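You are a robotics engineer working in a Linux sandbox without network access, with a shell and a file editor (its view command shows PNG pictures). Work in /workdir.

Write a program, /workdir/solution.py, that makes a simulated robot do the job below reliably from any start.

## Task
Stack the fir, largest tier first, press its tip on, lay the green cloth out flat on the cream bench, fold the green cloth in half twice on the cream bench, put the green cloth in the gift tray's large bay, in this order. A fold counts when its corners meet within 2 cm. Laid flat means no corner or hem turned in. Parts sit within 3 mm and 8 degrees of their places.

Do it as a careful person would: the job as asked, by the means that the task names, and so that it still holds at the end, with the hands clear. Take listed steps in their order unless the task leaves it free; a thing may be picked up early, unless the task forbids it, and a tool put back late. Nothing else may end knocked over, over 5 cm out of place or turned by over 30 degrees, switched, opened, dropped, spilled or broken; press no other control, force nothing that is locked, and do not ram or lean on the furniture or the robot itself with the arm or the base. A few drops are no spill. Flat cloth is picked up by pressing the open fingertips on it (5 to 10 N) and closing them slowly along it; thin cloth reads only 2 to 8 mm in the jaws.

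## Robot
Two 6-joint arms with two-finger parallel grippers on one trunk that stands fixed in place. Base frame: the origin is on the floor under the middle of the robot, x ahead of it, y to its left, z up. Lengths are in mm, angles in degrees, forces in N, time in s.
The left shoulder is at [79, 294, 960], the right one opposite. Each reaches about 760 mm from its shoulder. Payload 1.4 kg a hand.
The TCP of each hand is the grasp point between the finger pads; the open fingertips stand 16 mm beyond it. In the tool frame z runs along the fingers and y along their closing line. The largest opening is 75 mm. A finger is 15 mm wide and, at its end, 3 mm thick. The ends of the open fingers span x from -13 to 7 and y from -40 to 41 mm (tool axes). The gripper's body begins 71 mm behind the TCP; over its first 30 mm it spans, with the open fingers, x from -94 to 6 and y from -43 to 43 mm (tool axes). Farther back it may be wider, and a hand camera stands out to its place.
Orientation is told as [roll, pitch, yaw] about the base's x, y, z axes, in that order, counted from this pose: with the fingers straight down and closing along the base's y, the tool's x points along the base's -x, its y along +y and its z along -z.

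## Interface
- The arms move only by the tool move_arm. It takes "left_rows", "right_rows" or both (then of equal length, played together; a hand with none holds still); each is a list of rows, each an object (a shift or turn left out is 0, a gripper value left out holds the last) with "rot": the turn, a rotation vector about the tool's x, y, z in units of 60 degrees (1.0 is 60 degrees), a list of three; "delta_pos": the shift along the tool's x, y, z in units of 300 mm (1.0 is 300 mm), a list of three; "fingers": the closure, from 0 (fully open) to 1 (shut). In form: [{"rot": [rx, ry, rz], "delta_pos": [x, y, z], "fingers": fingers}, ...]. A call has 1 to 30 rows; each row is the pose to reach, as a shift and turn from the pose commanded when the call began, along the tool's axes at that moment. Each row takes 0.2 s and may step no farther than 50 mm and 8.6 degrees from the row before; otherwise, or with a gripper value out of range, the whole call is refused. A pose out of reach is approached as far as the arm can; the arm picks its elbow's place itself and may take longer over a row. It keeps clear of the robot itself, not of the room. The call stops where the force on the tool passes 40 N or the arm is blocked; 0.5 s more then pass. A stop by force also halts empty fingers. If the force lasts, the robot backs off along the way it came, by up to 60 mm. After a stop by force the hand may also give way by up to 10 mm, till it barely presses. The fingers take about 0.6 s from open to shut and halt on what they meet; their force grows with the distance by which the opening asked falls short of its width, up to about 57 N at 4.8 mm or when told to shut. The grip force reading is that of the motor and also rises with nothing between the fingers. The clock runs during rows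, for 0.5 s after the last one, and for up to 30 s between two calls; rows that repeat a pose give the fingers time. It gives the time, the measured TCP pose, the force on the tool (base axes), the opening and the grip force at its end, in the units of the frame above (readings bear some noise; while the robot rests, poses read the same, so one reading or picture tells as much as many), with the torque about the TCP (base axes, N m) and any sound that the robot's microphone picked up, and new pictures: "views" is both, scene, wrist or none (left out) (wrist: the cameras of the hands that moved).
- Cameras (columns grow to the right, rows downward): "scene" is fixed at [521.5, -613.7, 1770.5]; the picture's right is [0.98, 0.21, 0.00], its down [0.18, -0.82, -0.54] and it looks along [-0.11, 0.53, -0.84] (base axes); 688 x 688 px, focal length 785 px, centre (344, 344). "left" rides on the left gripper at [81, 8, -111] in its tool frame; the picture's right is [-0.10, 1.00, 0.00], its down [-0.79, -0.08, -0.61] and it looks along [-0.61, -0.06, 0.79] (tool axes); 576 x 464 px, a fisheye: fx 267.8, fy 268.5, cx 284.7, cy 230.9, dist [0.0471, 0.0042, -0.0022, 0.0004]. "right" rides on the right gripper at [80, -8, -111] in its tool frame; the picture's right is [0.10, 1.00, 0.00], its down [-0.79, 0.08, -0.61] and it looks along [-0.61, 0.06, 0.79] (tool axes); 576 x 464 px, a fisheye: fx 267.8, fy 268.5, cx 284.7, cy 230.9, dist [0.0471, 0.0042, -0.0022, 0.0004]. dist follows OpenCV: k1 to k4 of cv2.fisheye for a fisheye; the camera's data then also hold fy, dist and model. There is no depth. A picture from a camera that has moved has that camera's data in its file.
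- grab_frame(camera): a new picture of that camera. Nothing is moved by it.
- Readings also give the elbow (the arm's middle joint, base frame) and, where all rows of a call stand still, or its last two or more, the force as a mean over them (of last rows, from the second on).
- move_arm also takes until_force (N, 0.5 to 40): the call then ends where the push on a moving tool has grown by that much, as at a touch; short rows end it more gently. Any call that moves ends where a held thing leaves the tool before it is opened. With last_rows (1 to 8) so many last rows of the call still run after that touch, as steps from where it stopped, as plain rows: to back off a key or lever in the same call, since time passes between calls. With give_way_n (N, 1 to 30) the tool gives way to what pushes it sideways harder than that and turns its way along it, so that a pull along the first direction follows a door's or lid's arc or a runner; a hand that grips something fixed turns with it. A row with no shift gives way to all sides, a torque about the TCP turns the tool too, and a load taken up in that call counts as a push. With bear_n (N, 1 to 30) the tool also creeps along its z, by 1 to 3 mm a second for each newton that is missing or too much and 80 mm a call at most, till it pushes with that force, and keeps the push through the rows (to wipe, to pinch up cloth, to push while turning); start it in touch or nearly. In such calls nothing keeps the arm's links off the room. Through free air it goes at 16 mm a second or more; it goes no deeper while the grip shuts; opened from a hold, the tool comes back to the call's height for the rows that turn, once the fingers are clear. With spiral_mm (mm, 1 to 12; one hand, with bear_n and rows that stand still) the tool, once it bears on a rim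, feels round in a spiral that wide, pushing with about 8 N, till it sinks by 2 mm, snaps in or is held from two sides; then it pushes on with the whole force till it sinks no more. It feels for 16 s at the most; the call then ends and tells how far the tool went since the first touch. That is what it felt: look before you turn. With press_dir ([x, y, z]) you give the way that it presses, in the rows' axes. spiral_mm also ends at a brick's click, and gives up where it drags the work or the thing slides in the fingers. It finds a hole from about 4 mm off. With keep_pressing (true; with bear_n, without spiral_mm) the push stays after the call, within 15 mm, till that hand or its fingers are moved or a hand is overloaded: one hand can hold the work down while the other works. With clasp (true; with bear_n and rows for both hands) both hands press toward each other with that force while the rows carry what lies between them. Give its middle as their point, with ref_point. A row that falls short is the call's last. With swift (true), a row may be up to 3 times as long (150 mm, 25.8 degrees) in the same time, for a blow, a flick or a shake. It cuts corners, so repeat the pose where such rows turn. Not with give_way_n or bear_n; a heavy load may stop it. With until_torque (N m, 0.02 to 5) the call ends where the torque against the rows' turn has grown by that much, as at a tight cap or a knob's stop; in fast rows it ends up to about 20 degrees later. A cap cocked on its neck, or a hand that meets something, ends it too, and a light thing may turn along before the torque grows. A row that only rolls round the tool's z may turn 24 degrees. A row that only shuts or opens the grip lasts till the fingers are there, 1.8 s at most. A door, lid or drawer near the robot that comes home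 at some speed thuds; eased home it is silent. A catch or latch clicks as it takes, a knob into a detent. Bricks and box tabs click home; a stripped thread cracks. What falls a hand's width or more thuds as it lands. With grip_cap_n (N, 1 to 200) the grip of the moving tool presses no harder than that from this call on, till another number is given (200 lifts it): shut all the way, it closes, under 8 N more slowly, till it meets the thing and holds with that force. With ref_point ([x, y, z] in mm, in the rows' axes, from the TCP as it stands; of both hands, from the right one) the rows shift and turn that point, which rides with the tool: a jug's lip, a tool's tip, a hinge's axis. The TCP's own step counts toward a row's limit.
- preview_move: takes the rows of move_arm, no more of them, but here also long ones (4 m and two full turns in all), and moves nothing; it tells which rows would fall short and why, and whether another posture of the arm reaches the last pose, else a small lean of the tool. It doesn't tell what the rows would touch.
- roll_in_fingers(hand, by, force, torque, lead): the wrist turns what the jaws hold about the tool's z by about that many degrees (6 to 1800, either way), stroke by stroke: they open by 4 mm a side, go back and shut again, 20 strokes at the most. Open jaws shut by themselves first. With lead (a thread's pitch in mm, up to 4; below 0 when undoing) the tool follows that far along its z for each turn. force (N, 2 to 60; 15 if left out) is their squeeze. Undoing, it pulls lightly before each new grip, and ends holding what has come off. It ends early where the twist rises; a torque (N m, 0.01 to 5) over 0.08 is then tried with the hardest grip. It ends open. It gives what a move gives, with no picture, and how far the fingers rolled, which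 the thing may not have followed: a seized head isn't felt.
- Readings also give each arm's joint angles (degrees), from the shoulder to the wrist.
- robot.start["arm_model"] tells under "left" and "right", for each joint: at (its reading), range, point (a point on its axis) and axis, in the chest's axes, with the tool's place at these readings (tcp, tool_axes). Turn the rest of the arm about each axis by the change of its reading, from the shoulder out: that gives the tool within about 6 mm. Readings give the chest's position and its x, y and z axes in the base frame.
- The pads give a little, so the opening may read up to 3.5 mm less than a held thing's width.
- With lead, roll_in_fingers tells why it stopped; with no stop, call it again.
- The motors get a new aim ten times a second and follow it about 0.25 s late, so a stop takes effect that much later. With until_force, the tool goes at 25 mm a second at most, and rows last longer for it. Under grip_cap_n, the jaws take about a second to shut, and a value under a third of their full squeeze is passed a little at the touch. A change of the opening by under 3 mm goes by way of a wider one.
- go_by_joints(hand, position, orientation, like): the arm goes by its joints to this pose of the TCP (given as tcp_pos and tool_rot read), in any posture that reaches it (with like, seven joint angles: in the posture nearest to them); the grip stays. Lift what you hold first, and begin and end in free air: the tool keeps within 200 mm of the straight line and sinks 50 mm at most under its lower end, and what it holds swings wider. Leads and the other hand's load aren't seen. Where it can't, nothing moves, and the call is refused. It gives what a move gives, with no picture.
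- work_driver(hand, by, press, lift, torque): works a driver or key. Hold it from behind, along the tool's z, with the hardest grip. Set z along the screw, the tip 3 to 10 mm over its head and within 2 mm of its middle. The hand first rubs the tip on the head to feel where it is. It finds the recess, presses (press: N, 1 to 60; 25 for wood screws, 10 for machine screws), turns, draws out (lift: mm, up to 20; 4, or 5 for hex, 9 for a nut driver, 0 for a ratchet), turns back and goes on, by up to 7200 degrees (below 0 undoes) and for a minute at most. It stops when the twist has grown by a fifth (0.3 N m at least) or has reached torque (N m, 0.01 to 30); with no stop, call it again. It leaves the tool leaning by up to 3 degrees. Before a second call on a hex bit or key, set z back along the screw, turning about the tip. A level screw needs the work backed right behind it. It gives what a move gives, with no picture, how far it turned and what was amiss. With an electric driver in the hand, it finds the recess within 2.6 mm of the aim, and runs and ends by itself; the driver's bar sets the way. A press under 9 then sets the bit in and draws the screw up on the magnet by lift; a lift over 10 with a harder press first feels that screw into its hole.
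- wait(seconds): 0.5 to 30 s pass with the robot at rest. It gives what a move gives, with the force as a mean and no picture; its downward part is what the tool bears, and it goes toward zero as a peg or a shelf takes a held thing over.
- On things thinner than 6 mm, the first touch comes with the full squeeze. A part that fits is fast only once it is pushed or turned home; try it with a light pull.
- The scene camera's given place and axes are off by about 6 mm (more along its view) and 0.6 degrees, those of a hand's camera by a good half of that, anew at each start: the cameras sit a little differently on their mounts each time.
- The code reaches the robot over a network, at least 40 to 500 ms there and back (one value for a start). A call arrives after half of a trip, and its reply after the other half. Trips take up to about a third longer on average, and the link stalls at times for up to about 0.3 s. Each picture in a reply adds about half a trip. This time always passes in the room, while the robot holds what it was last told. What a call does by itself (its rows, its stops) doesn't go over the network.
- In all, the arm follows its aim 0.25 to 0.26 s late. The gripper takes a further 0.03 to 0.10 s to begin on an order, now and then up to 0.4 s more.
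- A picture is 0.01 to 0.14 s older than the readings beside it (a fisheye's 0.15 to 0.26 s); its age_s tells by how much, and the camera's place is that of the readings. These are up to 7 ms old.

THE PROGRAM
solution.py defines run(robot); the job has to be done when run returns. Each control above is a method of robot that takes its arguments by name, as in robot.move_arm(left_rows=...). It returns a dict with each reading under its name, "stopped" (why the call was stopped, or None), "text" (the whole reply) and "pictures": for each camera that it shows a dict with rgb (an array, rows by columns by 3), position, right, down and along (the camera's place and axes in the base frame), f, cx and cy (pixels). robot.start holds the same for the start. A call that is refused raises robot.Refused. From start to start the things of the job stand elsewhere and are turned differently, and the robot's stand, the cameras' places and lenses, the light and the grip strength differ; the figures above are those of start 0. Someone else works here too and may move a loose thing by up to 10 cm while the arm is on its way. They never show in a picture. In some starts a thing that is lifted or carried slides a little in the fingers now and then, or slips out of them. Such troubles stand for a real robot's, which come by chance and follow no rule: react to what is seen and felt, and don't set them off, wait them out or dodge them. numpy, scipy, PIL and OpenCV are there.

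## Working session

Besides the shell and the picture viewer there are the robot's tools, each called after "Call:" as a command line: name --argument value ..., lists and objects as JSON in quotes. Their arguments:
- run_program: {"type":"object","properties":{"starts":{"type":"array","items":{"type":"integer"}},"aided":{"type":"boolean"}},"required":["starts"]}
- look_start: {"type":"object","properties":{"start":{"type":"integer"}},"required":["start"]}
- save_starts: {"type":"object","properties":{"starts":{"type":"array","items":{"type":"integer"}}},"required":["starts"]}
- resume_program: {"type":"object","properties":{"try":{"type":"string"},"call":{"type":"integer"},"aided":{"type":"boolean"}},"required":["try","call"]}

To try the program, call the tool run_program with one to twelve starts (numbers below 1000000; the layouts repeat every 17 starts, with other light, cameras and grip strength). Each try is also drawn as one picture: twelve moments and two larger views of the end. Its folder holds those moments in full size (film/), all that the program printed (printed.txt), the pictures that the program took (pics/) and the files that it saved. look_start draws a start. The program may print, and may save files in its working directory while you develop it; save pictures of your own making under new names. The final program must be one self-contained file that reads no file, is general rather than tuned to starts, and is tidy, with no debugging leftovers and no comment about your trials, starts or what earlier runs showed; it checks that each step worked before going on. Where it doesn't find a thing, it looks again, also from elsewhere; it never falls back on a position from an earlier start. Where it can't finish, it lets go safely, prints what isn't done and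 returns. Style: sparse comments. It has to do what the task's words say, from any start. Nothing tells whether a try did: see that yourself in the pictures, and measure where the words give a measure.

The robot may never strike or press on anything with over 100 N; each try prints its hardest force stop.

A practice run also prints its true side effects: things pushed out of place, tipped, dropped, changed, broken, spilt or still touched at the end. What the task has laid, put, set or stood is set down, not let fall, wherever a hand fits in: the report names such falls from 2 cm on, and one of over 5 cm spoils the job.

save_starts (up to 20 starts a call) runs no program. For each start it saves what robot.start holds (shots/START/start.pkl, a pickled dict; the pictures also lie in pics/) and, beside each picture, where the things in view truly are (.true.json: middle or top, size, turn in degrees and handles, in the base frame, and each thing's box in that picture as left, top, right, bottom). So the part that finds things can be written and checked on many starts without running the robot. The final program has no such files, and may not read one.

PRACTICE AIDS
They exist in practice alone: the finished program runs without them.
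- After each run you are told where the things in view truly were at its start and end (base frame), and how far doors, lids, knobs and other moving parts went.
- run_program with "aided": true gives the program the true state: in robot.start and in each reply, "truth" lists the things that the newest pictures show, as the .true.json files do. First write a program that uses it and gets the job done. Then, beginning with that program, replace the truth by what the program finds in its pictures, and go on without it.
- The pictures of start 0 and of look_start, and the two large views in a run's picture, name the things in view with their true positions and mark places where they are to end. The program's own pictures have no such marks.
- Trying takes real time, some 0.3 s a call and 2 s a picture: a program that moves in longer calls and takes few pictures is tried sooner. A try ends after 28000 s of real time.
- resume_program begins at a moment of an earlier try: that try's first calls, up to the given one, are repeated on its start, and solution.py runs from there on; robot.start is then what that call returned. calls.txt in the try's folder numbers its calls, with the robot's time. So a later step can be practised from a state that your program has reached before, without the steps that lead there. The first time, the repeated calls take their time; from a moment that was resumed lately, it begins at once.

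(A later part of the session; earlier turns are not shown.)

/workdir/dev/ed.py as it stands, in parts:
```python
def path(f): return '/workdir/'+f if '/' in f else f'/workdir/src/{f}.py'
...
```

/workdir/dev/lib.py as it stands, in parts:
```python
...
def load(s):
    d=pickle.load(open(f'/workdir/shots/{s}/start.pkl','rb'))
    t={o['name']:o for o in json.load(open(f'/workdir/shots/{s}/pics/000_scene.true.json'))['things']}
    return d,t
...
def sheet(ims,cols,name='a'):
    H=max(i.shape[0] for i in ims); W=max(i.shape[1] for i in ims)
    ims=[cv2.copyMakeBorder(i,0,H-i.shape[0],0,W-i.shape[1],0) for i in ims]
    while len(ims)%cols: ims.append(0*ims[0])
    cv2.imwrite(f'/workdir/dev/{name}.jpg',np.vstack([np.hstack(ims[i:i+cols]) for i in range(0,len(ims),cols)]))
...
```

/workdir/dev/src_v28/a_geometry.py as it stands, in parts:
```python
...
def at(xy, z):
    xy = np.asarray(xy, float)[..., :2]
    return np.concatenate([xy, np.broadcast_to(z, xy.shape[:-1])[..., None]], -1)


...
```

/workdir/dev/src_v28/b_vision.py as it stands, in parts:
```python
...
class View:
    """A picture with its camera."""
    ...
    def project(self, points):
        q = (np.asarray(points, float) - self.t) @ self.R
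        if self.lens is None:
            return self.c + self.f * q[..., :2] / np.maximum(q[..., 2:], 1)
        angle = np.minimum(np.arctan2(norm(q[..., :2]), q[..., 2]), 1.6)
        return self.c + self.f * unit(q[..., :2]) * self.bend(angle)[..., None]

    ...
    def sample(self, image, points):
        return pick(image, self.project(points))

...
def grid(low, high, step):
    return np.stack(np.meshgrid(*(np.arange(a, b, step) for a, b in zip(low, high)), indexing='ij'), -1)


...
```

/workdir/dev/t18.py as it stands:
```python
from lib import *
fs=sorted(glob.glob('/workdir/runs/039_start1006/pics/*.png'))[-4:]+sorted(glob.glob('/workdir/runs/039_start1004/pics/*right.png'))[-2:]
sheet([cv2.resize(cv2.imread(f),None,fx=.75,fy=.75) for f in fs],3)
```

```bash
cd /workdir/dev; cat > ustage.py <<'E'
# ustage.py RUN SIZE [starts]: top-down flat / fold 1 / fold 2 / bay of an unaided run
from lib import *
import os
r=int(sys.argv[1]); W=int(sys.argv[2]); ims=[]
def view(f):
    j=json.load(open(f[:-4]+'.json')); j['rgb']=cv2.imread(f)[...,::-1]; return View(j)
def top(v,half,label):
    cells=at(grid([150,-550],[850,600],3.0),742.0)
    m=np.uint8((v.sample(v.green,cells)>.07)&~v.sample(v.blind,cells)); m=cv2.morphologyEx(m,cv2.MORPH_CLOSE,np.ones((5,5)))
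    cs=cv2.findContours(m,cv2.RETR_EXTERNAL,cv2.CHAIN_APPROX_NONE)[0]
    if not cs: return 0,None
    c=max(cs,key=cv2.contourArea); x,y,w,h=cv2.boundingRect(c); mid=np.array([150+3*(y+h/2),-550+3*(x+w/2)])
    s=np.linspace(half,-half,W); P=at(mid+np.stack(np.meshgrid(s,s,indexing='ij'),-1),742.0); px=np.float32(v.project(P))
    im=cv2.remap(v.rgb[...,::-1].astype(np.uint8),px[...,0],px[...,1],cv2.INTER_CUBIC); cv2.putText(im,label,(3,12),0,.42,(0,0,255),1)
    return cv2.contourArea(c)*9,im
for d in sorted(glob.glob(f'/workdir/runs/{r:03d}_start*')):
    s=d.split('start')[-1]
    if sys.argv[3:] and s not in sys.argv[3:]: continue
    fs=sorted(glob.glob(d+'/pics/*.png')); sc=[f for f in fs if 'scene' in f][::-1]
    prev=None
    for f in sc:
        a,im=top(view(f),230,s+' '+os.path.basename(f)[:3])
        if a>85000: break
        prev=im
    after=[f for f in fs if f>sc[0]]
    ims+=[im,prev if prev is not None else 0*im]
    for f in (after[min(1,len(after)-1)],after[-1]) if after else (sc[0],sc[0]): ims.append(top(view(f),135,os.path.basename(f)[:3])[1])
sheet(ims,8)
E
python3 ustage.py 72 200
```

```text
(no output)
```

View /workdir/dev/a.jpg

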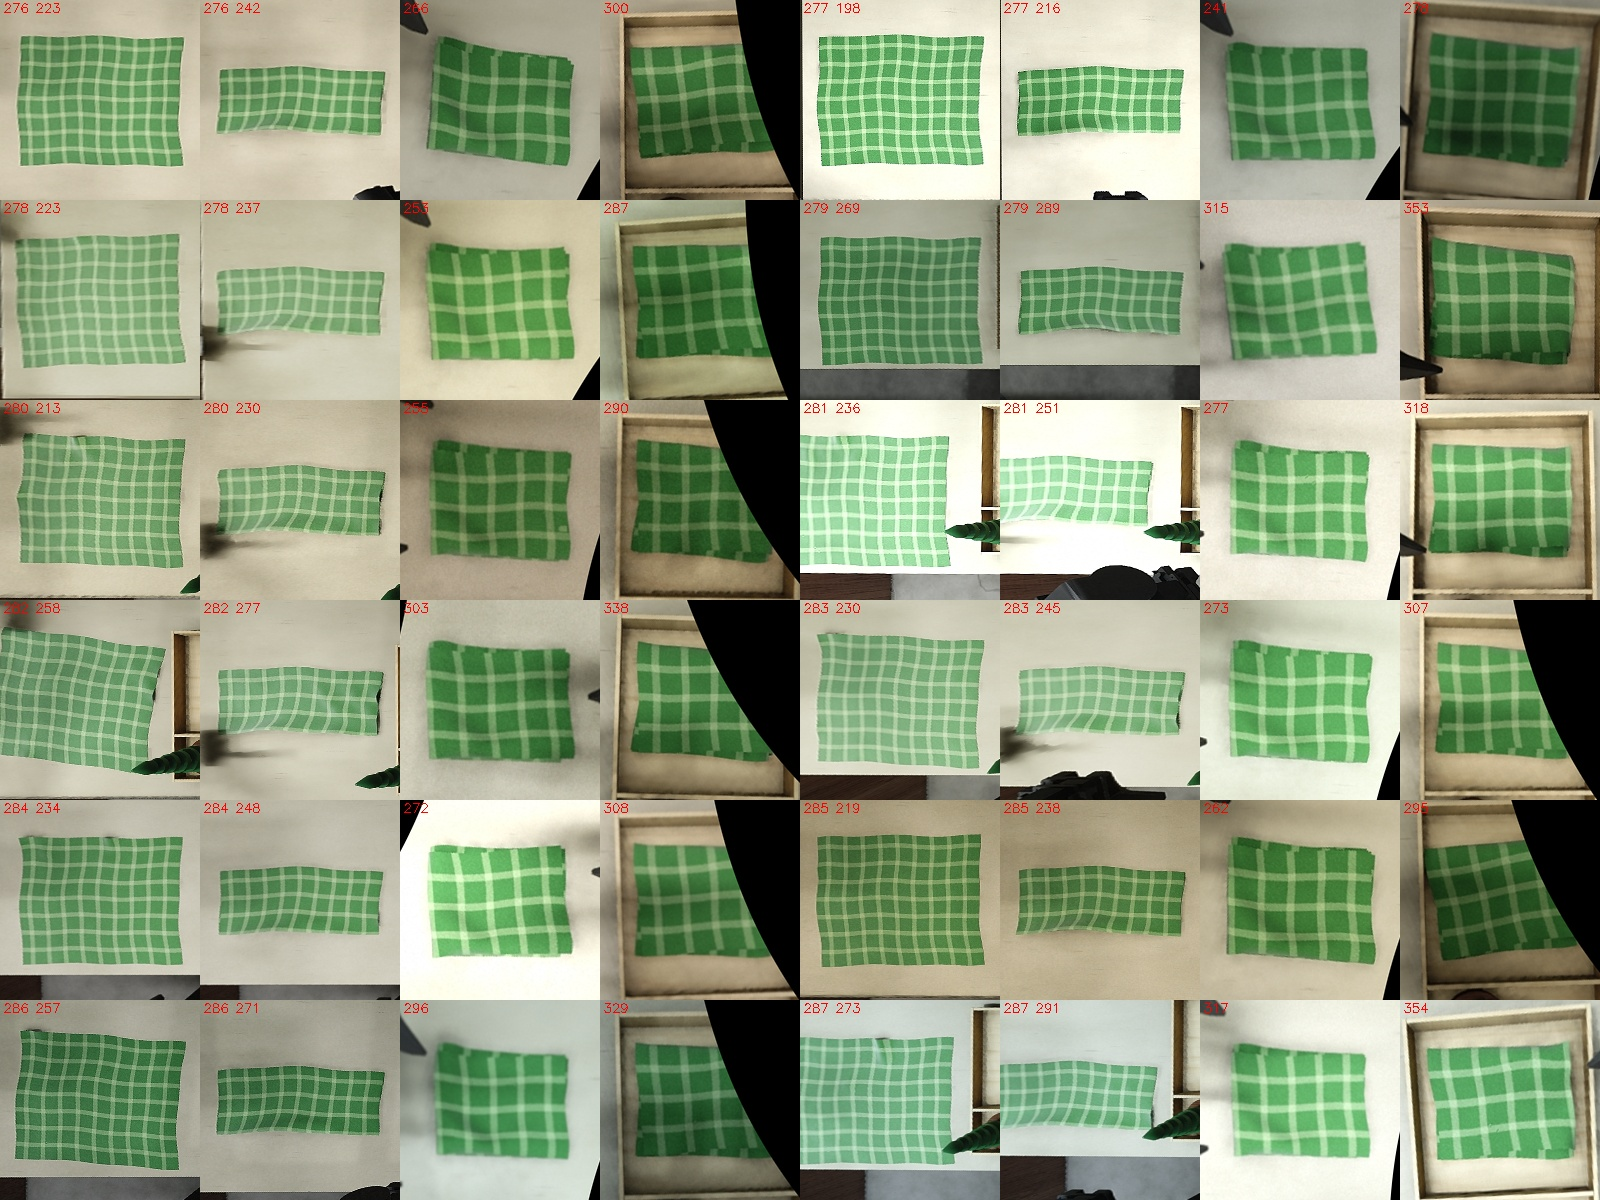

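Call:
run_program --starts '[288,289,290,291,292,293,294,295,296,297,298,299]'

```text
start 288: the program ran to its end; ended at 626 s after 257 calls; force stops 0; side effects: none; picture: runs/073_start288/film.png
truly, at the start (base frame, mm): largest fir tier middle [330.0, -145.0, 748.0], turned 59.0 degrees; large fir tier middle [505.0, -100.0, 748.0], turned -123.0 degrees; middle fir tier middle [244.0, -79.0, 748.0], turned -62.0 degrees; small fir tier middle [335.0, -59.0, 748.0], turned 7.0 degrees; smallest fir tier middle [427.0, -69.0, 748.0], turned -146.0 degrees; fir tip middle [202.0, -183.0, 755.0], turned -64.0 degrees; green cloth middle [446.0, 168.0, 742.0], its own corners [[269.0, 287.0, 741.0], [523.0, 149.0, 742.0], [640.0, 70.0, 741.0], [491.0, 201.0, 741.0]], 64% lying open; cream bench top [457.0, -45.0, 740.0], turned -90.0 degrees; gift tray's large bay top [432.0, -340.0, 745.0], turned -90.0 degrees; fir tree foot middle [267.0, -290.0, 809.0], turned -90.0 degrees; gift tray middle [382.0, -340.0, 755.0], turned -90.0 degrees
truly, at the end (base frame, mm): largest fir tier middle [267.0, -292.0, 787.0], turned 22.0 degrees; large fir tier middle [267.0, -292.0, 804.0], turned 164.0 degrees; middle fir tier middle [267.0, -292.0, 821.0], turned -90.0 degrees; small fir tier middle [267.0, -292.0, 838.0], turned -30.0 degrees; smallest fir tier middle [267.0, -292.0, 855.0], turned 155.0 degrees; fir tip middle [267.0, -292.0, 879.0], turned -40.0 degrees; green cloth middle [435.0, -334.0, 748.0], its own corners [[363.0, -243.0, 746.0], [362.0, -245.0, 746.0], [366.0, -246.0, 748.0], [361.0, -253.0, 749.0]], 27% lying open; cream bench top [457.0, -45.0, 740.0], turned -90.0 degrees; gift tray's large bay top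 [432.0, -340.0, 745.0], turned -90.0 degrees; fir tree foot middle [267.0, -292.0, 809.0], turned -90.0 degrees; gift tray middle [382.0, -340.0, 755.0], turned -90.0 degrees

start 289: the program ran to its end; ended at 696 s after 309 calls; force stops 0; side effects: none; picture: runs/073_start289/film.png
truly, at the start (base frame, mm): largest fir tier middle [271.0, 13.0, 748.0], turned 148.0 degrees; large fir tier middle [526.0, -23.0, 748.0], turned -95.0 degrees; middle fir tier middle [359.0, 57.0, 748.0], turned -61.0 degrees; small fir tier middle [607.0, -57.0, 748.0], turned -74.0 degrees; smallest fir tier middle [395.0, -84.0, 748.0], turned -167.0 degrees; fir tip middle [454.0, -74.0, 755.0], turned 111.0 degrees; green cloth middle [484.0, 314.0, 742.0], its own corners [[339.0, 469.0, 741.0], [555.0, 278.0, 742.0], [652.0, 175.0, 741.0], [537.0, 334.0, 741.0]], 65% lying open; cream bench top [507.0, 55.0, 740.0], turned -90.0 degrees; gift tray's large bay top [482.0, -240.0, 745.0], turned -90.0 degrees; fir tree foot middle [317.0, -190.0, 809.0], turned -90.0 degrees; gift tray middle [432.0, -240.0, 755.0], turned -90.0 degrees
truly, at the end (base frame, mm): largest fir tier middle [317.0, -193.0, 787.0], turned 110.0 degrees; large fir tier middle [317.0, -193.0, 804.0], turned -150.0 degrees; middle fir tier middle [317.0, -193.0, 821.0], turned -116.0 degrees; small fir tier middle [317.0, -193.0, 838.0], turned -127.0 degrees; smallest fir tier middle [317.0, -192.0, 855.0], turned 162.0 degrees; fir tip middle [317.0, -192.0, 880.0], turned 63.0 degrees; green cloth middle [490.0, -240.0, 748.0], its own corners [[424.0, -143.0, 746.0], [422.0, -146.0, 746.0], [430.0, -148.0, 748.0], [425.0, -152.0, 749.0]], 27% lying open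; cream bench top [507.0, 55.0, 740.0], turned -90.0 degrees; gift tray's large bay top [482.0, -240.0, 745.0], turned -90.0 degrees; fir tree foot middle [317.0, -192.0, 809.0], turned -90.0 degrees; gift tray middle [432.0, -240.0, 755.0], turned -90.0 degrees

start 290: the program ran to its end; ended at 573 s after 259 calls; force stops 0; side effects: none; picture: runs/073_start290/film.png
truly, at the start (base frame, mm): largest fir tier middle [375.0, -70.0, 748.0], turned -91.0 degrees; large fir tier middle [572.0, -104.0, 748.0], turned 12.0 degrees; middle fir tier middle [238.0, -157.0, 748.0], turned -81.0 degrees; small fir tier middle [218.0, -70.0, 748.0], turned -119.0 degrees; smallest fir tier middle [432.0, -144.0, 748.0], turned -145.0 degrees; fir tip middle [357.0, -156.0, 755.0], turned 7.0 degrees; green cloth middle [472.0, 143.0, 742.0], its own corners [[288.0, 251.0, 741.0], [550.0, 129.0, 742.0], [672.0, 55.0, 741.0], [516.0, 178.0, 741.0]], 65% lying open; cream bench top [457.0, -45.0, 740.0], turned -90.0 degrees; gift tray's large bay top [432.0, -340.0, 745.0], turned -90.0 degrees; fir tree foot middle [267.0, -290.0, 809.0], turned -90.0 degrees; gift tray middle [382.0, -340.0, 755.0], turned -90.0 degrees
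truly, at the end (base frame, mm): largest fir tier middle [268.0, -289.0, 787.0], turned -145.0 degrees; large fir tier middle [268.0, -289.0, 804.0], turned -67.0 degrees; middle fir tier middle [268.0, -289.0, 821.0], turned -86.0 degrees; small fir tier middle [267.0, -290.0, 838.0], turned -102.0 degrees; smallest fir tier middle [268.0, -289.0, 855.0], turned 175.0 degrees; fir tip middle [268.0, -290.0, 880.0], turned -17.0 degrees; green cloth middle [439.0, -337.0, 748.0], its own corners [[370.0, -244.0, 746.0], [368.0, -246.0, 746.0], [371.0, -248.0, 748.0], [365.0, -254.0, 749.0]], 27% lying open; cream bench top [457.0, -45.0, 740.0], turned -90.0 degrees; gift tray's large bay top [432.0, -340.0, 745.0], turned -90.0 degrees; fir tree foot middle [268.0, -290.0, 809.0], turned -90.0 degrees; gift tray middle [382.0, -340.0, 755.0], turned -90.0 degrees

start 291: the program ran to its end; ended at 567 s after 266 calls; force stops 0; side effects: none; picture: runs/073_start291/film.png
truly, at the start (base frame, mm): largest fir tier middle [478.0, -87.0, 748.0], turned 127.0 degrees; large fir tier middle [691.0, -71.0, 748.0], turned -129.0 degrees; middle fir tier middle [393.0, -137.0, 748.0], turned 168.0 degrees; small fir tier middle [556.0, -177.0, 748.0], turned -100.0 degrees; smallest fir tier middle [566.0, -78.0, 748.0], turned 65.0 degrees; fir tip middle [331.0, -121.0, 755.0], turned -26.0 degrees; green cloth middle [519.0, 178.0, 742.0], its own corners [[338.0, 290.0, 741.0], [597.0, 162.0, 742.0], [717.0, 88.0, 741.0], [563.0, 213.0, 741.0]], 65% lying open; cream bench top [557.0, -45.0, 740.0], turned -90.0 degrees; gift tray's large bay top [532.0, -340.0, 745.0], turned -90.0 degrees; fir tree foot middle [367.0, -290.0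, 809.0], turned -90.0 degrees; gift tray middle [482.0, -340.0, 755.0], turned -90.0 degrees
truly, at the end (base frame, mm): largest fir tier middle [367.0, -292.0, 787.0], turned 74.0 degrees; large fir tier middle [367.0, -292.0, 804.0], turned 175.0 degrees; middle fir tier middle [367.0, -292.0, 821.0], turned 173.0 degrees; small fir tier middle [367.0, -292.0, 838.0], turned -153.0 degrees; smallest fir tier middle [366.0, -292.0, 855.0], turned 2.0 degrees; fir tip middle [367.0, -291.0, 880.0], turned -48.0 degrees; green cloth middle [533.0, -332.0, 748.0], its own corners [[462.0, -241.0, 746.0], [461.0, -244.0, 746.0], [462.0, -246.0, 748.0], [459.0, -251.0, 748.0]], 27% lying open; cream bench top [557.0, -45.0, 740.0], turned -90.0 degrees; gift tray's large bay top [532.0, -340.0, 745.0], turned -90.0 degrees; fir tree foot middle [367.0, -291.0, 809.0], turned -90.0 degrees; gift tray middle [482.0, -340.0, 755.0], turned -90.0 degrees

start 292: the program ran to its end; ended at 653 s after 279 calls; force stops 0; side effects: none; picture: runs/073_start292/film.png
truly, at the start (base frame, mm): largest fir tier middle [432.0, -137.0, 748.0], turned -89.0 degrees; large fir tier middle [564.0, -148.0, 748.0], turned -126.0 degrees; middle fir tier middle [327.0, -132.0, 748.0], turned 52.0 degrees; small fir tier middle [583.0, -225.0, 748.0], turned -55.0 degrees; smallest fir tier middle [685.0, -131.0, 748.0], turned 111.0 degrees; fir tip middle [463.0, -201.0, 755.0], turned -3.0 degrees; green cloth middle [538.0, 130.0, 742.0], its own corners [[334.0, 189.0, 741.0], [617.0, 135.0, 742.0], [753.0, 97.0, 741.0], [573.0, 173.0, 741.0]], 65% lying open; cream bench top [557.0, -95.0, 740.0], turned -90.0 degrees; gift tray's large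 bay top [532.0, -390.0, 745.0], turned -90.0 degrees; fir tree foot middle [367.0, -340.0, 809.0], turned -90.0 degrees; gift tray middle [482.0, -390.0, 755.0], turned -90.0 degrees
truly, at the end (base frame, mm): largest fir tier middle [366.0, -343.0, 787.0], turned -121.0 degrees; large fir tier middle [366.0, -343.0, 804.0], turned 168.0 degrees; middle fir tier middle [365.0, -343.0, 821.0], turned 31.0 degrees; small fir tier middle [365.0, -343.0, 838.0], turned -110.0 degrees; smallest fir tier middle [366.0, -343.0, 855.0], turned 41.0 degrees; fir tip middle [366.0, -342.0, 879.0], turned -24.0 degrees; green cloth middle [541.0, -389.0, 748.0], its own corners [[471.0, -298.0, 746.0], [468.0, -299.0, 746.0], [474.0, -299.0, 748.0], [469.0, -304.0, 749.0]], 28% lying open; cream bench top [557.0, -95.0, 740.0], turned -90.0 degrees; gift tray's large bay top [532.0, -390.0, 745.0], turned -90.0 degrees; fir tree foot middle [366.0, -342.0, 809.0], turned -90.0 degrees; gift tray middle [482.0, -390.0, 755.0], turned -90.0 degrees

start 293: the program ran to its end; ended at 588 s after 281 calls; force stops 0; side effects: none; picture: runs/073_start293/film.png
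truly, at the start (base frame, mm): largest fir tier middle [334.0, -164.0, 748.0], turned -70.0 degrees; large fir tier middle [597.0, -58.0, 748.0], turned 154.0 degrees; middle fir tier middle [245.0, -145.0, 748.0], turned 63.0 degrees; small fir tier middle [486.0, -80.0, 748.0], turned 93.0 degrees; smallest fir tier middle [414.0, -61.0, 748.0], turned -105.0 degrees; fir tip middle [256.0, -76.0, 755.0], turned 159.0 degrees; green cloth middle [432.0, 202.0, 742.0], its own corners [[277.0, 347.0, 741.0], [506.0, 171.0, 742.0], [609.0, 76.0, 741.0], [483.0, 227.0, 741.0]], 65% lying open; cream bench top [457.0, -45.0, 740.0], turned -90.0 degrees; gift tray's large bay top [432.0, -340.0, 745.0], turned -90.0 degrees; fir tree foot middle [267.0, -290.0, 809.0], turned -90.0 degrees; gift tray middle [382.0, -340.0, 755.0], turned -90.0 degrees
truly, at the end (base frame, mm): largest fir tier middle [265.0, -294.0, 787.0], turned -104.0 degrees; large fir tier middle [265.0, -293.0, 804.0], turned 74.0 degrees; middle fir tier middle [265.0, -293.0, 821.0], turned 35.0 degrees; small fir tier middle [265.0, -293.0, 838.0], turned 28.0 degrees; smallest fir tier middle [265.0, -293.0, 855.0], turned -168.0 degrees; fir tip middle [265.0, -293.0, 879.0], turned 116.0 degrees; green cloth middle [440.0, -336.0, 748.0], its own corners [[369.0, -243.0, 746.0], [368.0, -245.0, 746.0], [374.0, -246.0, 748.0], [371.0, -251.0, 749.0]], 28% lying open; cream bench top [457.0, -45.0, 740.0], turned -90.0 degrees; gift tray's large bay top [432.0, -340.0, 745.0], turned -90.0 degrees; fir tree foot middle [265.0, -293.0, 809.0], turned -89.0 degrees; gift tray middle [382.0, -340.0, 755.0], turned -90.0 degrees

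start 294: the program ran to its end; ended at 582 s after 272 calls; force stops 0; side effects: none; picture: runs/073_start294/film.png
truly, at the start (base frame, mm): largest fir tier middle [279.0, -166.0, 748.0], turned -103.0 degrees; large fir tier middle [584.0, -195.0, 748.0], turned -146.0 degrees; middle fir tier middle [373.0, -122.0, 748.0], turned 84.0 degrees; small fir tier middle [365.0, -205.0, 748.0], turned 163.0 degrees; smallest fir tier middle [511.0, -167.0, 748.0], turned 164.0 degrees; fir tip middle [296.0, -99.0, 755.0], turned 82.0 degrees; green cloth middle [413.0, 158.0, 742.0], its own corners [[284.0, 326.0, 741.0], [481.0, 115.0, 742.0], [568.0, 4.0, 741.0], [464.0, 179.0, 741.0]], 64% lying open; cream bench top [457.0, -95.0, 740.0], turned -90.0 degrees; gift tray's large bay top [432.0, -390.0, 745.0], turned -90.0 degrees; fir tree foot middle [267.0, -340.0, 809.0], turned -90.0 degrees; gift tray middle [382.0, -390.0, 755.0], turned -90.0 degrees
truly, at the end (base frame, mm): largest fir tier middle [268.0, -342.0, 787.0], turned -145.0 degrees; large fir tier middle [267.0, -342.0, 804.0], turned 132.0 degrees; middle fir tier middle [267.0, -342.0, 821.0], turned 44.0 degrees; small fir tier middle [267.0, -342.0, 838.0], turned 135.0 degrees; smallest fir tier middle [267.0, -341.0, 855.0], turned 97.0 degrees; fir tip middle [267.0, -341.0, 880.0], turned 29.0 degrees; green cloth middle [440.0, -389.0, 748.0], its own corners [[374.0, -293.0, 746.0], [373.0, -294.0, 746.0], [381.0, -295.0, 748.0], [377.0, -301.0, 749.0]], 27% lying open; cream bench top [457.0, -95.0, 740.0], turned -90.0 degrees; gift tray's large bay top [432.0, -390.0, 745.0], turned -90.0 degrees; fir tree foot middle [267.0, -341.0, 809.0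], turned -90.0 degrees; gift tray middle [382.0, -390.0, 755.0], turned -90.0 degrees

start 295: the program ran to its end; ended at 753 s after 298 calls; force stops 0; side effects: none; picture: runs/073_start295/film.png
truly, at the start (base frame, mm): largest fir tier middle [322.0, -98.0, 748.0], turned 154.0 degrees; large fir tier middle [421.0, -122.0, 748.0], turned -50.0 degrees; middle fir tier middle [262.0, -177.0, 748.0], turned -172.0 degrees; small fir tier middle [394.0, -227.0, 748.0], turned 60.0 degrees; smallest fir tier middle [479.0, -220.0, 748.0], turned 55.0 degrees; fir tip middle [537.0, -111.0, 755.0], turned -38.0 degrees; green cloth middle [386.0, 126.0, 742.0], its own corners [[197.0, 222.0, 741.0], [466.0, 116.0, 742.0], [591.0, 53.0, 741.0], [427.0, 164.0, 741.0]], 65% lying open; cream bench top [457.0, -95.0, 740.0], turned -90.0 degrees; gift tray's large bay top [432.0, -390.0, 745.0], turned -90.0 degrees; fir tree foot middle [267.0, -340.0, 809.0], turned -90.0 degrees; gift tray middle [382.0, -390.0, 755.0], turned -90.0 degrees
truly, at the end (base frame, mm): largest fir tier middle [266.0, -342.0, 787.0], turned 106.0 degrees; large fir tier middle [266.0, -342.0, 804.0], turned -107.0 degrees; middle fir tier middle [267.0, -342.0, 821.0], turned 145.0 degrees; small fir tier middle [266.0, -342.0, 838.0], turned 37.0 degrees; smallest fir tier middle [267.0, -342.0, 855.0], turned -5.0 degrees; fir tip middle [266.0, -341.0, 879.0], turned -130.0 degrees; green cloth middle [443.0, -386.0, 748.0], its own corners [[377.0, -291.0, 746.0], [376.0, -293.0, 746.0], [380.0, -294.0, 748.0], [375.0, -299.0, 749.0]], 27% lying open; cream bench top [457.0, -95.0, 740.0], turned -90.0 degrees; gift tray's large bay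 top [432.0, -390.0, 745.0], turned -90.0 degrees; fir tree foot middle [266.0, -341.0, 809.0], turned -90.0 degrees; gift tray middle [382.0, -390.0, 755.0], turned -90.0 degrees

start 296: the program ran to its end; ended at 762 s after 303 calls; force stops 0; side effects: none; picture: runs/073_start296/film.png
truly, at the start (base frame, mm): largest fir tier middle [641.0, -30.0, 748.0], turned -56.0 degrees; large fir tier middle [544.0, 17.0, 748.0], turned 100.0 degrees; middle fir tier middle [354.0, -75.0, 748.0], turned 154.0 degrees; small fir tier middle [446.0, 56.0, 748.0], turned 50.0 degrees; smallest fir tier middle [513.0, -57.0, 748.0], turned 66.0 degrees; fir tip middle [325.0, 54.0, 755.0], turned -18.0 degrees; green cloth middle [519.0, 316.0, 742.0], its own corners [[353.0, 448.0, 741.0], [595.0, 290.0, 742.0], [705.0, 203.0, 741.0], [567.0, 345.0, 741.0]], 65% lying open; cream bench top [557.0, 55.0, 740.0], turned -90.0 degrees; gift tray's large bay top [532.0, -240.0, 745.0], turned -90.0 degrees; fir tree foot middle [367.0, -190.0, 809.0], turned -90.0 degrees; gift tray middle [482.0, -240.0, 755.0], turned -90.0 degrees
truly, at the end (base frame, mm): largest fir tier middle [367.0, -191.0, 787.0], turned -89.0 degrees; large fir tier middle [367.0, -191.0, 804.0], turned 43.0 degrees; middle fir tier middle [367.0, -191.0, 821.0], turned 144.0 degrees; small fir tier middle [366.0, -191.0, 838.0], turned -4.0 degrees; smallest fir tier middle [367.0, -191.0, 855.0], turned 26.0 degrees; fir tip middle [367.0, -192.0, 880.0], turned -62.0 degrees; green cloth middle [538.0, -223.0, 748.0], its own corners [[478.0, -132.0, 763.0], [476.0, -132.0, 764.0], [478.0, -133.0, 764.0], [472.0, -141.0, 759.0]], 27% lying open; cream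 bench top [557.0, 55.0, 740.0], turned -90.0 degrees; gift tray's large bay top [531.0, -244.0, 745.0], turned -91.0 degrees; fir tree foot middle [366.0, -191.0, 809.0], turned -91.0 degrees; gift tray middle [481.0, -243.0, 755.0], turned -91.0 degrees

start 297: the program ran to its end; ended at 958 s after 360 calls; force stops 0; side effects: none; picture: runs/073_start297/film.png
truly, at the start (base frame, mm): largest fir tier middle [301.0, -116.0, 748.0], turned -109.0 degrees; large fir tier middle [508.0, -49.0, 748.0], turned 95.0 degrees; middle fir tier middle [414.0, -72.0, 748.0], turned 128.0 degrees; small fir tier middle [339.0, 7.0, 748.0], turned 163.0 degrees; smallest fir tier middle [234.0, -13.0, 748.0], turned -100.0 degrees; fir tip middle [421.0, -3.0, 755.0], turned -134.0 degrees; green cloth middle [438.0, 216.0, 742.0], its own corners [[271.0, 347.0, 741.0], [514.0, 191.0, 742.0], [626.0, 105.0, 741.0], [486.0, 245.0, 741.0]], 65% lying open; cream bench top [457.0, 5.0, 740.0], turned -90.0 degrees; gift tray's large bay top [432.0, -290.0, 745.0], turned -90.0 degrees; fir tree foot middle [267.0, -240.0, 809.0], turned -90.0 degrees; gift tray middle [382.0, -290.0, 755.0], turned -90.0 degrees
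truly, at the end (base frame, mm): largest fir tier middle [268.0, -245.0, 787.0], turned -122.0 degrees; large fir tier middle [268.0, -245.0, 804.0], turned -117.0 degrees; middle fir tier middle [268.0, -245.0, 821.0], turned 38.0 degrees; small fir tier middle [268.0, -244.0, 838.0], turned 113.0 degrees; smallest fir tier middle [268.0, -244.0, 855.0], turned -53.0 degrees; fir tip middle [267.0, -244.0, 880.0], turned 163.0 degrees; green cloth middle [442.0, -294.0, 748.0], its own corners [[373.0, -199.0, 746.0], [371.0, -202.0, 746.0], [377.0, -202.0, 749.0], [373.0, -209.0, 749.0]], 26% lying open; cream bench top [457.0, 5.0, 740.0], turned -90.0 degrees; gift tray's large bay top [431.0, -290.0, 745.0], turned -90.0 degrees; fir tree foot middle [267.0, -244.0, 809.0], turned -90.0 degrees; gift tray middle [381.0, -291.0, 755.0], turned -90.0 degrees

start 298: the program ran to its end; ended at 613 s after 278 calls; force stops 0; side effects: none; picture: runs/073_start298/film.png
truly, at the start (base frame, mm): largest fir tier middle [274.0, -114.0, 748.0], turned -19.0 degrees; large fir tier middle [567.0, -85.0, 748.0], turned 95.0 degrees; middle fir tier middle [229.0, 69.0, 748.0], turned -93.0 degrees; small fir tier middle [452.0, -54.0, 748.0], turned 97.0 degrees; smallest fir tier middle [372.0, -100.0, 748.0], turned 77.0 degrees; fir tip middle [452.0, 3.0, 755.0], turned 105.0 degrees; green cloth middle [462.0, 218.0, 742.0], its own corners [[297.0, 351.0, 741.0], [538.0, 192.0, 742.0], [648.0, 104.0, 741.0], [511.0, 246.0, 741.0]], 65% lying open; cream bench top [507.0, 5.0, 740.0], turned -90.0 degrees; gift tray's large bay top [482.0, -290.0, 745.0], turned -90.0 degrees; fir tree foot middle [317.0, -240.0, 809.0], turned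 -90.0 degrees; gift tray middle [432.0, -290.0, 755.0], turned -90.0 degrees
truly, at the end (base frame, mm): largest fir tier middle [316.0, -242.0, 787.0], turned -45.0 degrees; large fir tier middle [316.0, -242.0, 804.0], turned 35.0 degrees; middle fir tier middle [316.0, -242.0, 821.0], turned -27.0 degrees; small fir tier middle [316.0, -242.0, 838.0], turned -154.0 degrees; smallest fir tier middle [316.0, -242.0, 855.0], turned 47.0 degrees; fir tip middle [316.0, -241.0, 880.0], turned 30.0 degrees; green cloth middle [489.0, -280.0, 748.0], its own corners [[425.0, -183.0, 746.0], [425.0, -183.0, 746.0], [428.0, -184.0, 747.0], [422.0, -194.0, 749.0]], 27% lying open; cream bench top [507.0, 5.0, 740.0], turned -90.0 degrees; gift tray's large bay top [482.0, -290.0, 745.0], turned -90.0 degrees; fir tree foot middle [316.0, -242.0, 809.0], turned -90.0 degrees; gift tray middle [432.0, -290.0, 755.0], turned -90.0 degrees

start 299: the program ran to its end; ended at 779 s after 309 calls; force stops 0; side effects: none; picture: runs/073_start299/film.png
truly, at the start (base frame, mm): largest fir tier middle [305.0, -36.0, 748.0], turned -11.0 degrees; large fir tier middle [604.0, 63.0, 748.0], turned 107.0 degrees; middle fir tier middle [206.0, 28.0, 748.0], turned -92.0 degrees; small fir tier middle [394.0, 55.0, 748.0], turned -117.0 degrees; smallest fir tier middle [381.0, -61.0, 748.0], turned 118.0 degrees; fir tip middle [279.0, 42.0, 755.0], turned 130.0 degrees; green cloth middle [427.0, 270.0, 742.0], its own corners [[229.0, 348.0, 741.0], [507.0, 268.0, 742.0], [638.0, 217.0, 741.0], [465.0, 310.0, 741.0]], 65% lying open; cream bench top [457.0, 55.0, 740.0], turned -90.0 degrees; gift tray's large bay top [432.0, -240.0,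 745.0], turned -90.0 degrees; fir tree foot middle [267.0, -190.0, 809.0], turned -90.0 degrees; gift tray middle [382.0, -240.0, 755.0], turned -90.0 degrees
truly, at the end (base frame, mm): largest fir tier middle [269.0, -192.0, 787.0], turned -52.0 degrees; large fir tier middle [269.0, -192.0, 804.0], turned 8.0 degrees; middle fir tier middle [269.0, -192.0, 821.0], turned -22.0 degrees; small fir tier middle [269.0, -192.0, 838.0], turned -179.0 degrees; smallest fir tier middle [269.0, -192.0, 855.0], turned 89.0 degrees; fir tip middle [269.0, -192.0, 880.0], turned 112.0 degrees; green cloth middle [439.0, -234.0, 748.0], its own corners [[370.0, -142.0, 746.0], [368.0, -145.0, 746.0], [369.0, -145.0, 749.0], [366.0, -152.0, 749.0]], 27% lying open; cream bench top [457.0, 55.0, 740.0], turned -90.0 degrees; gift tray's large bay top [432.0, -240.0, 745.0], turned -90.0 degrees; fir tree foot middle [269.0, -192.0, 809.0], turned -90.0 degrees; gift tray middle [382.0, -240.0, 755.0], turned -90.0 degrees
```

```bash
cd /workdir; cat runs/073_start*/printed.txt; cd dev; python3 ustage.py 73 200
```

```text
(no output)
```

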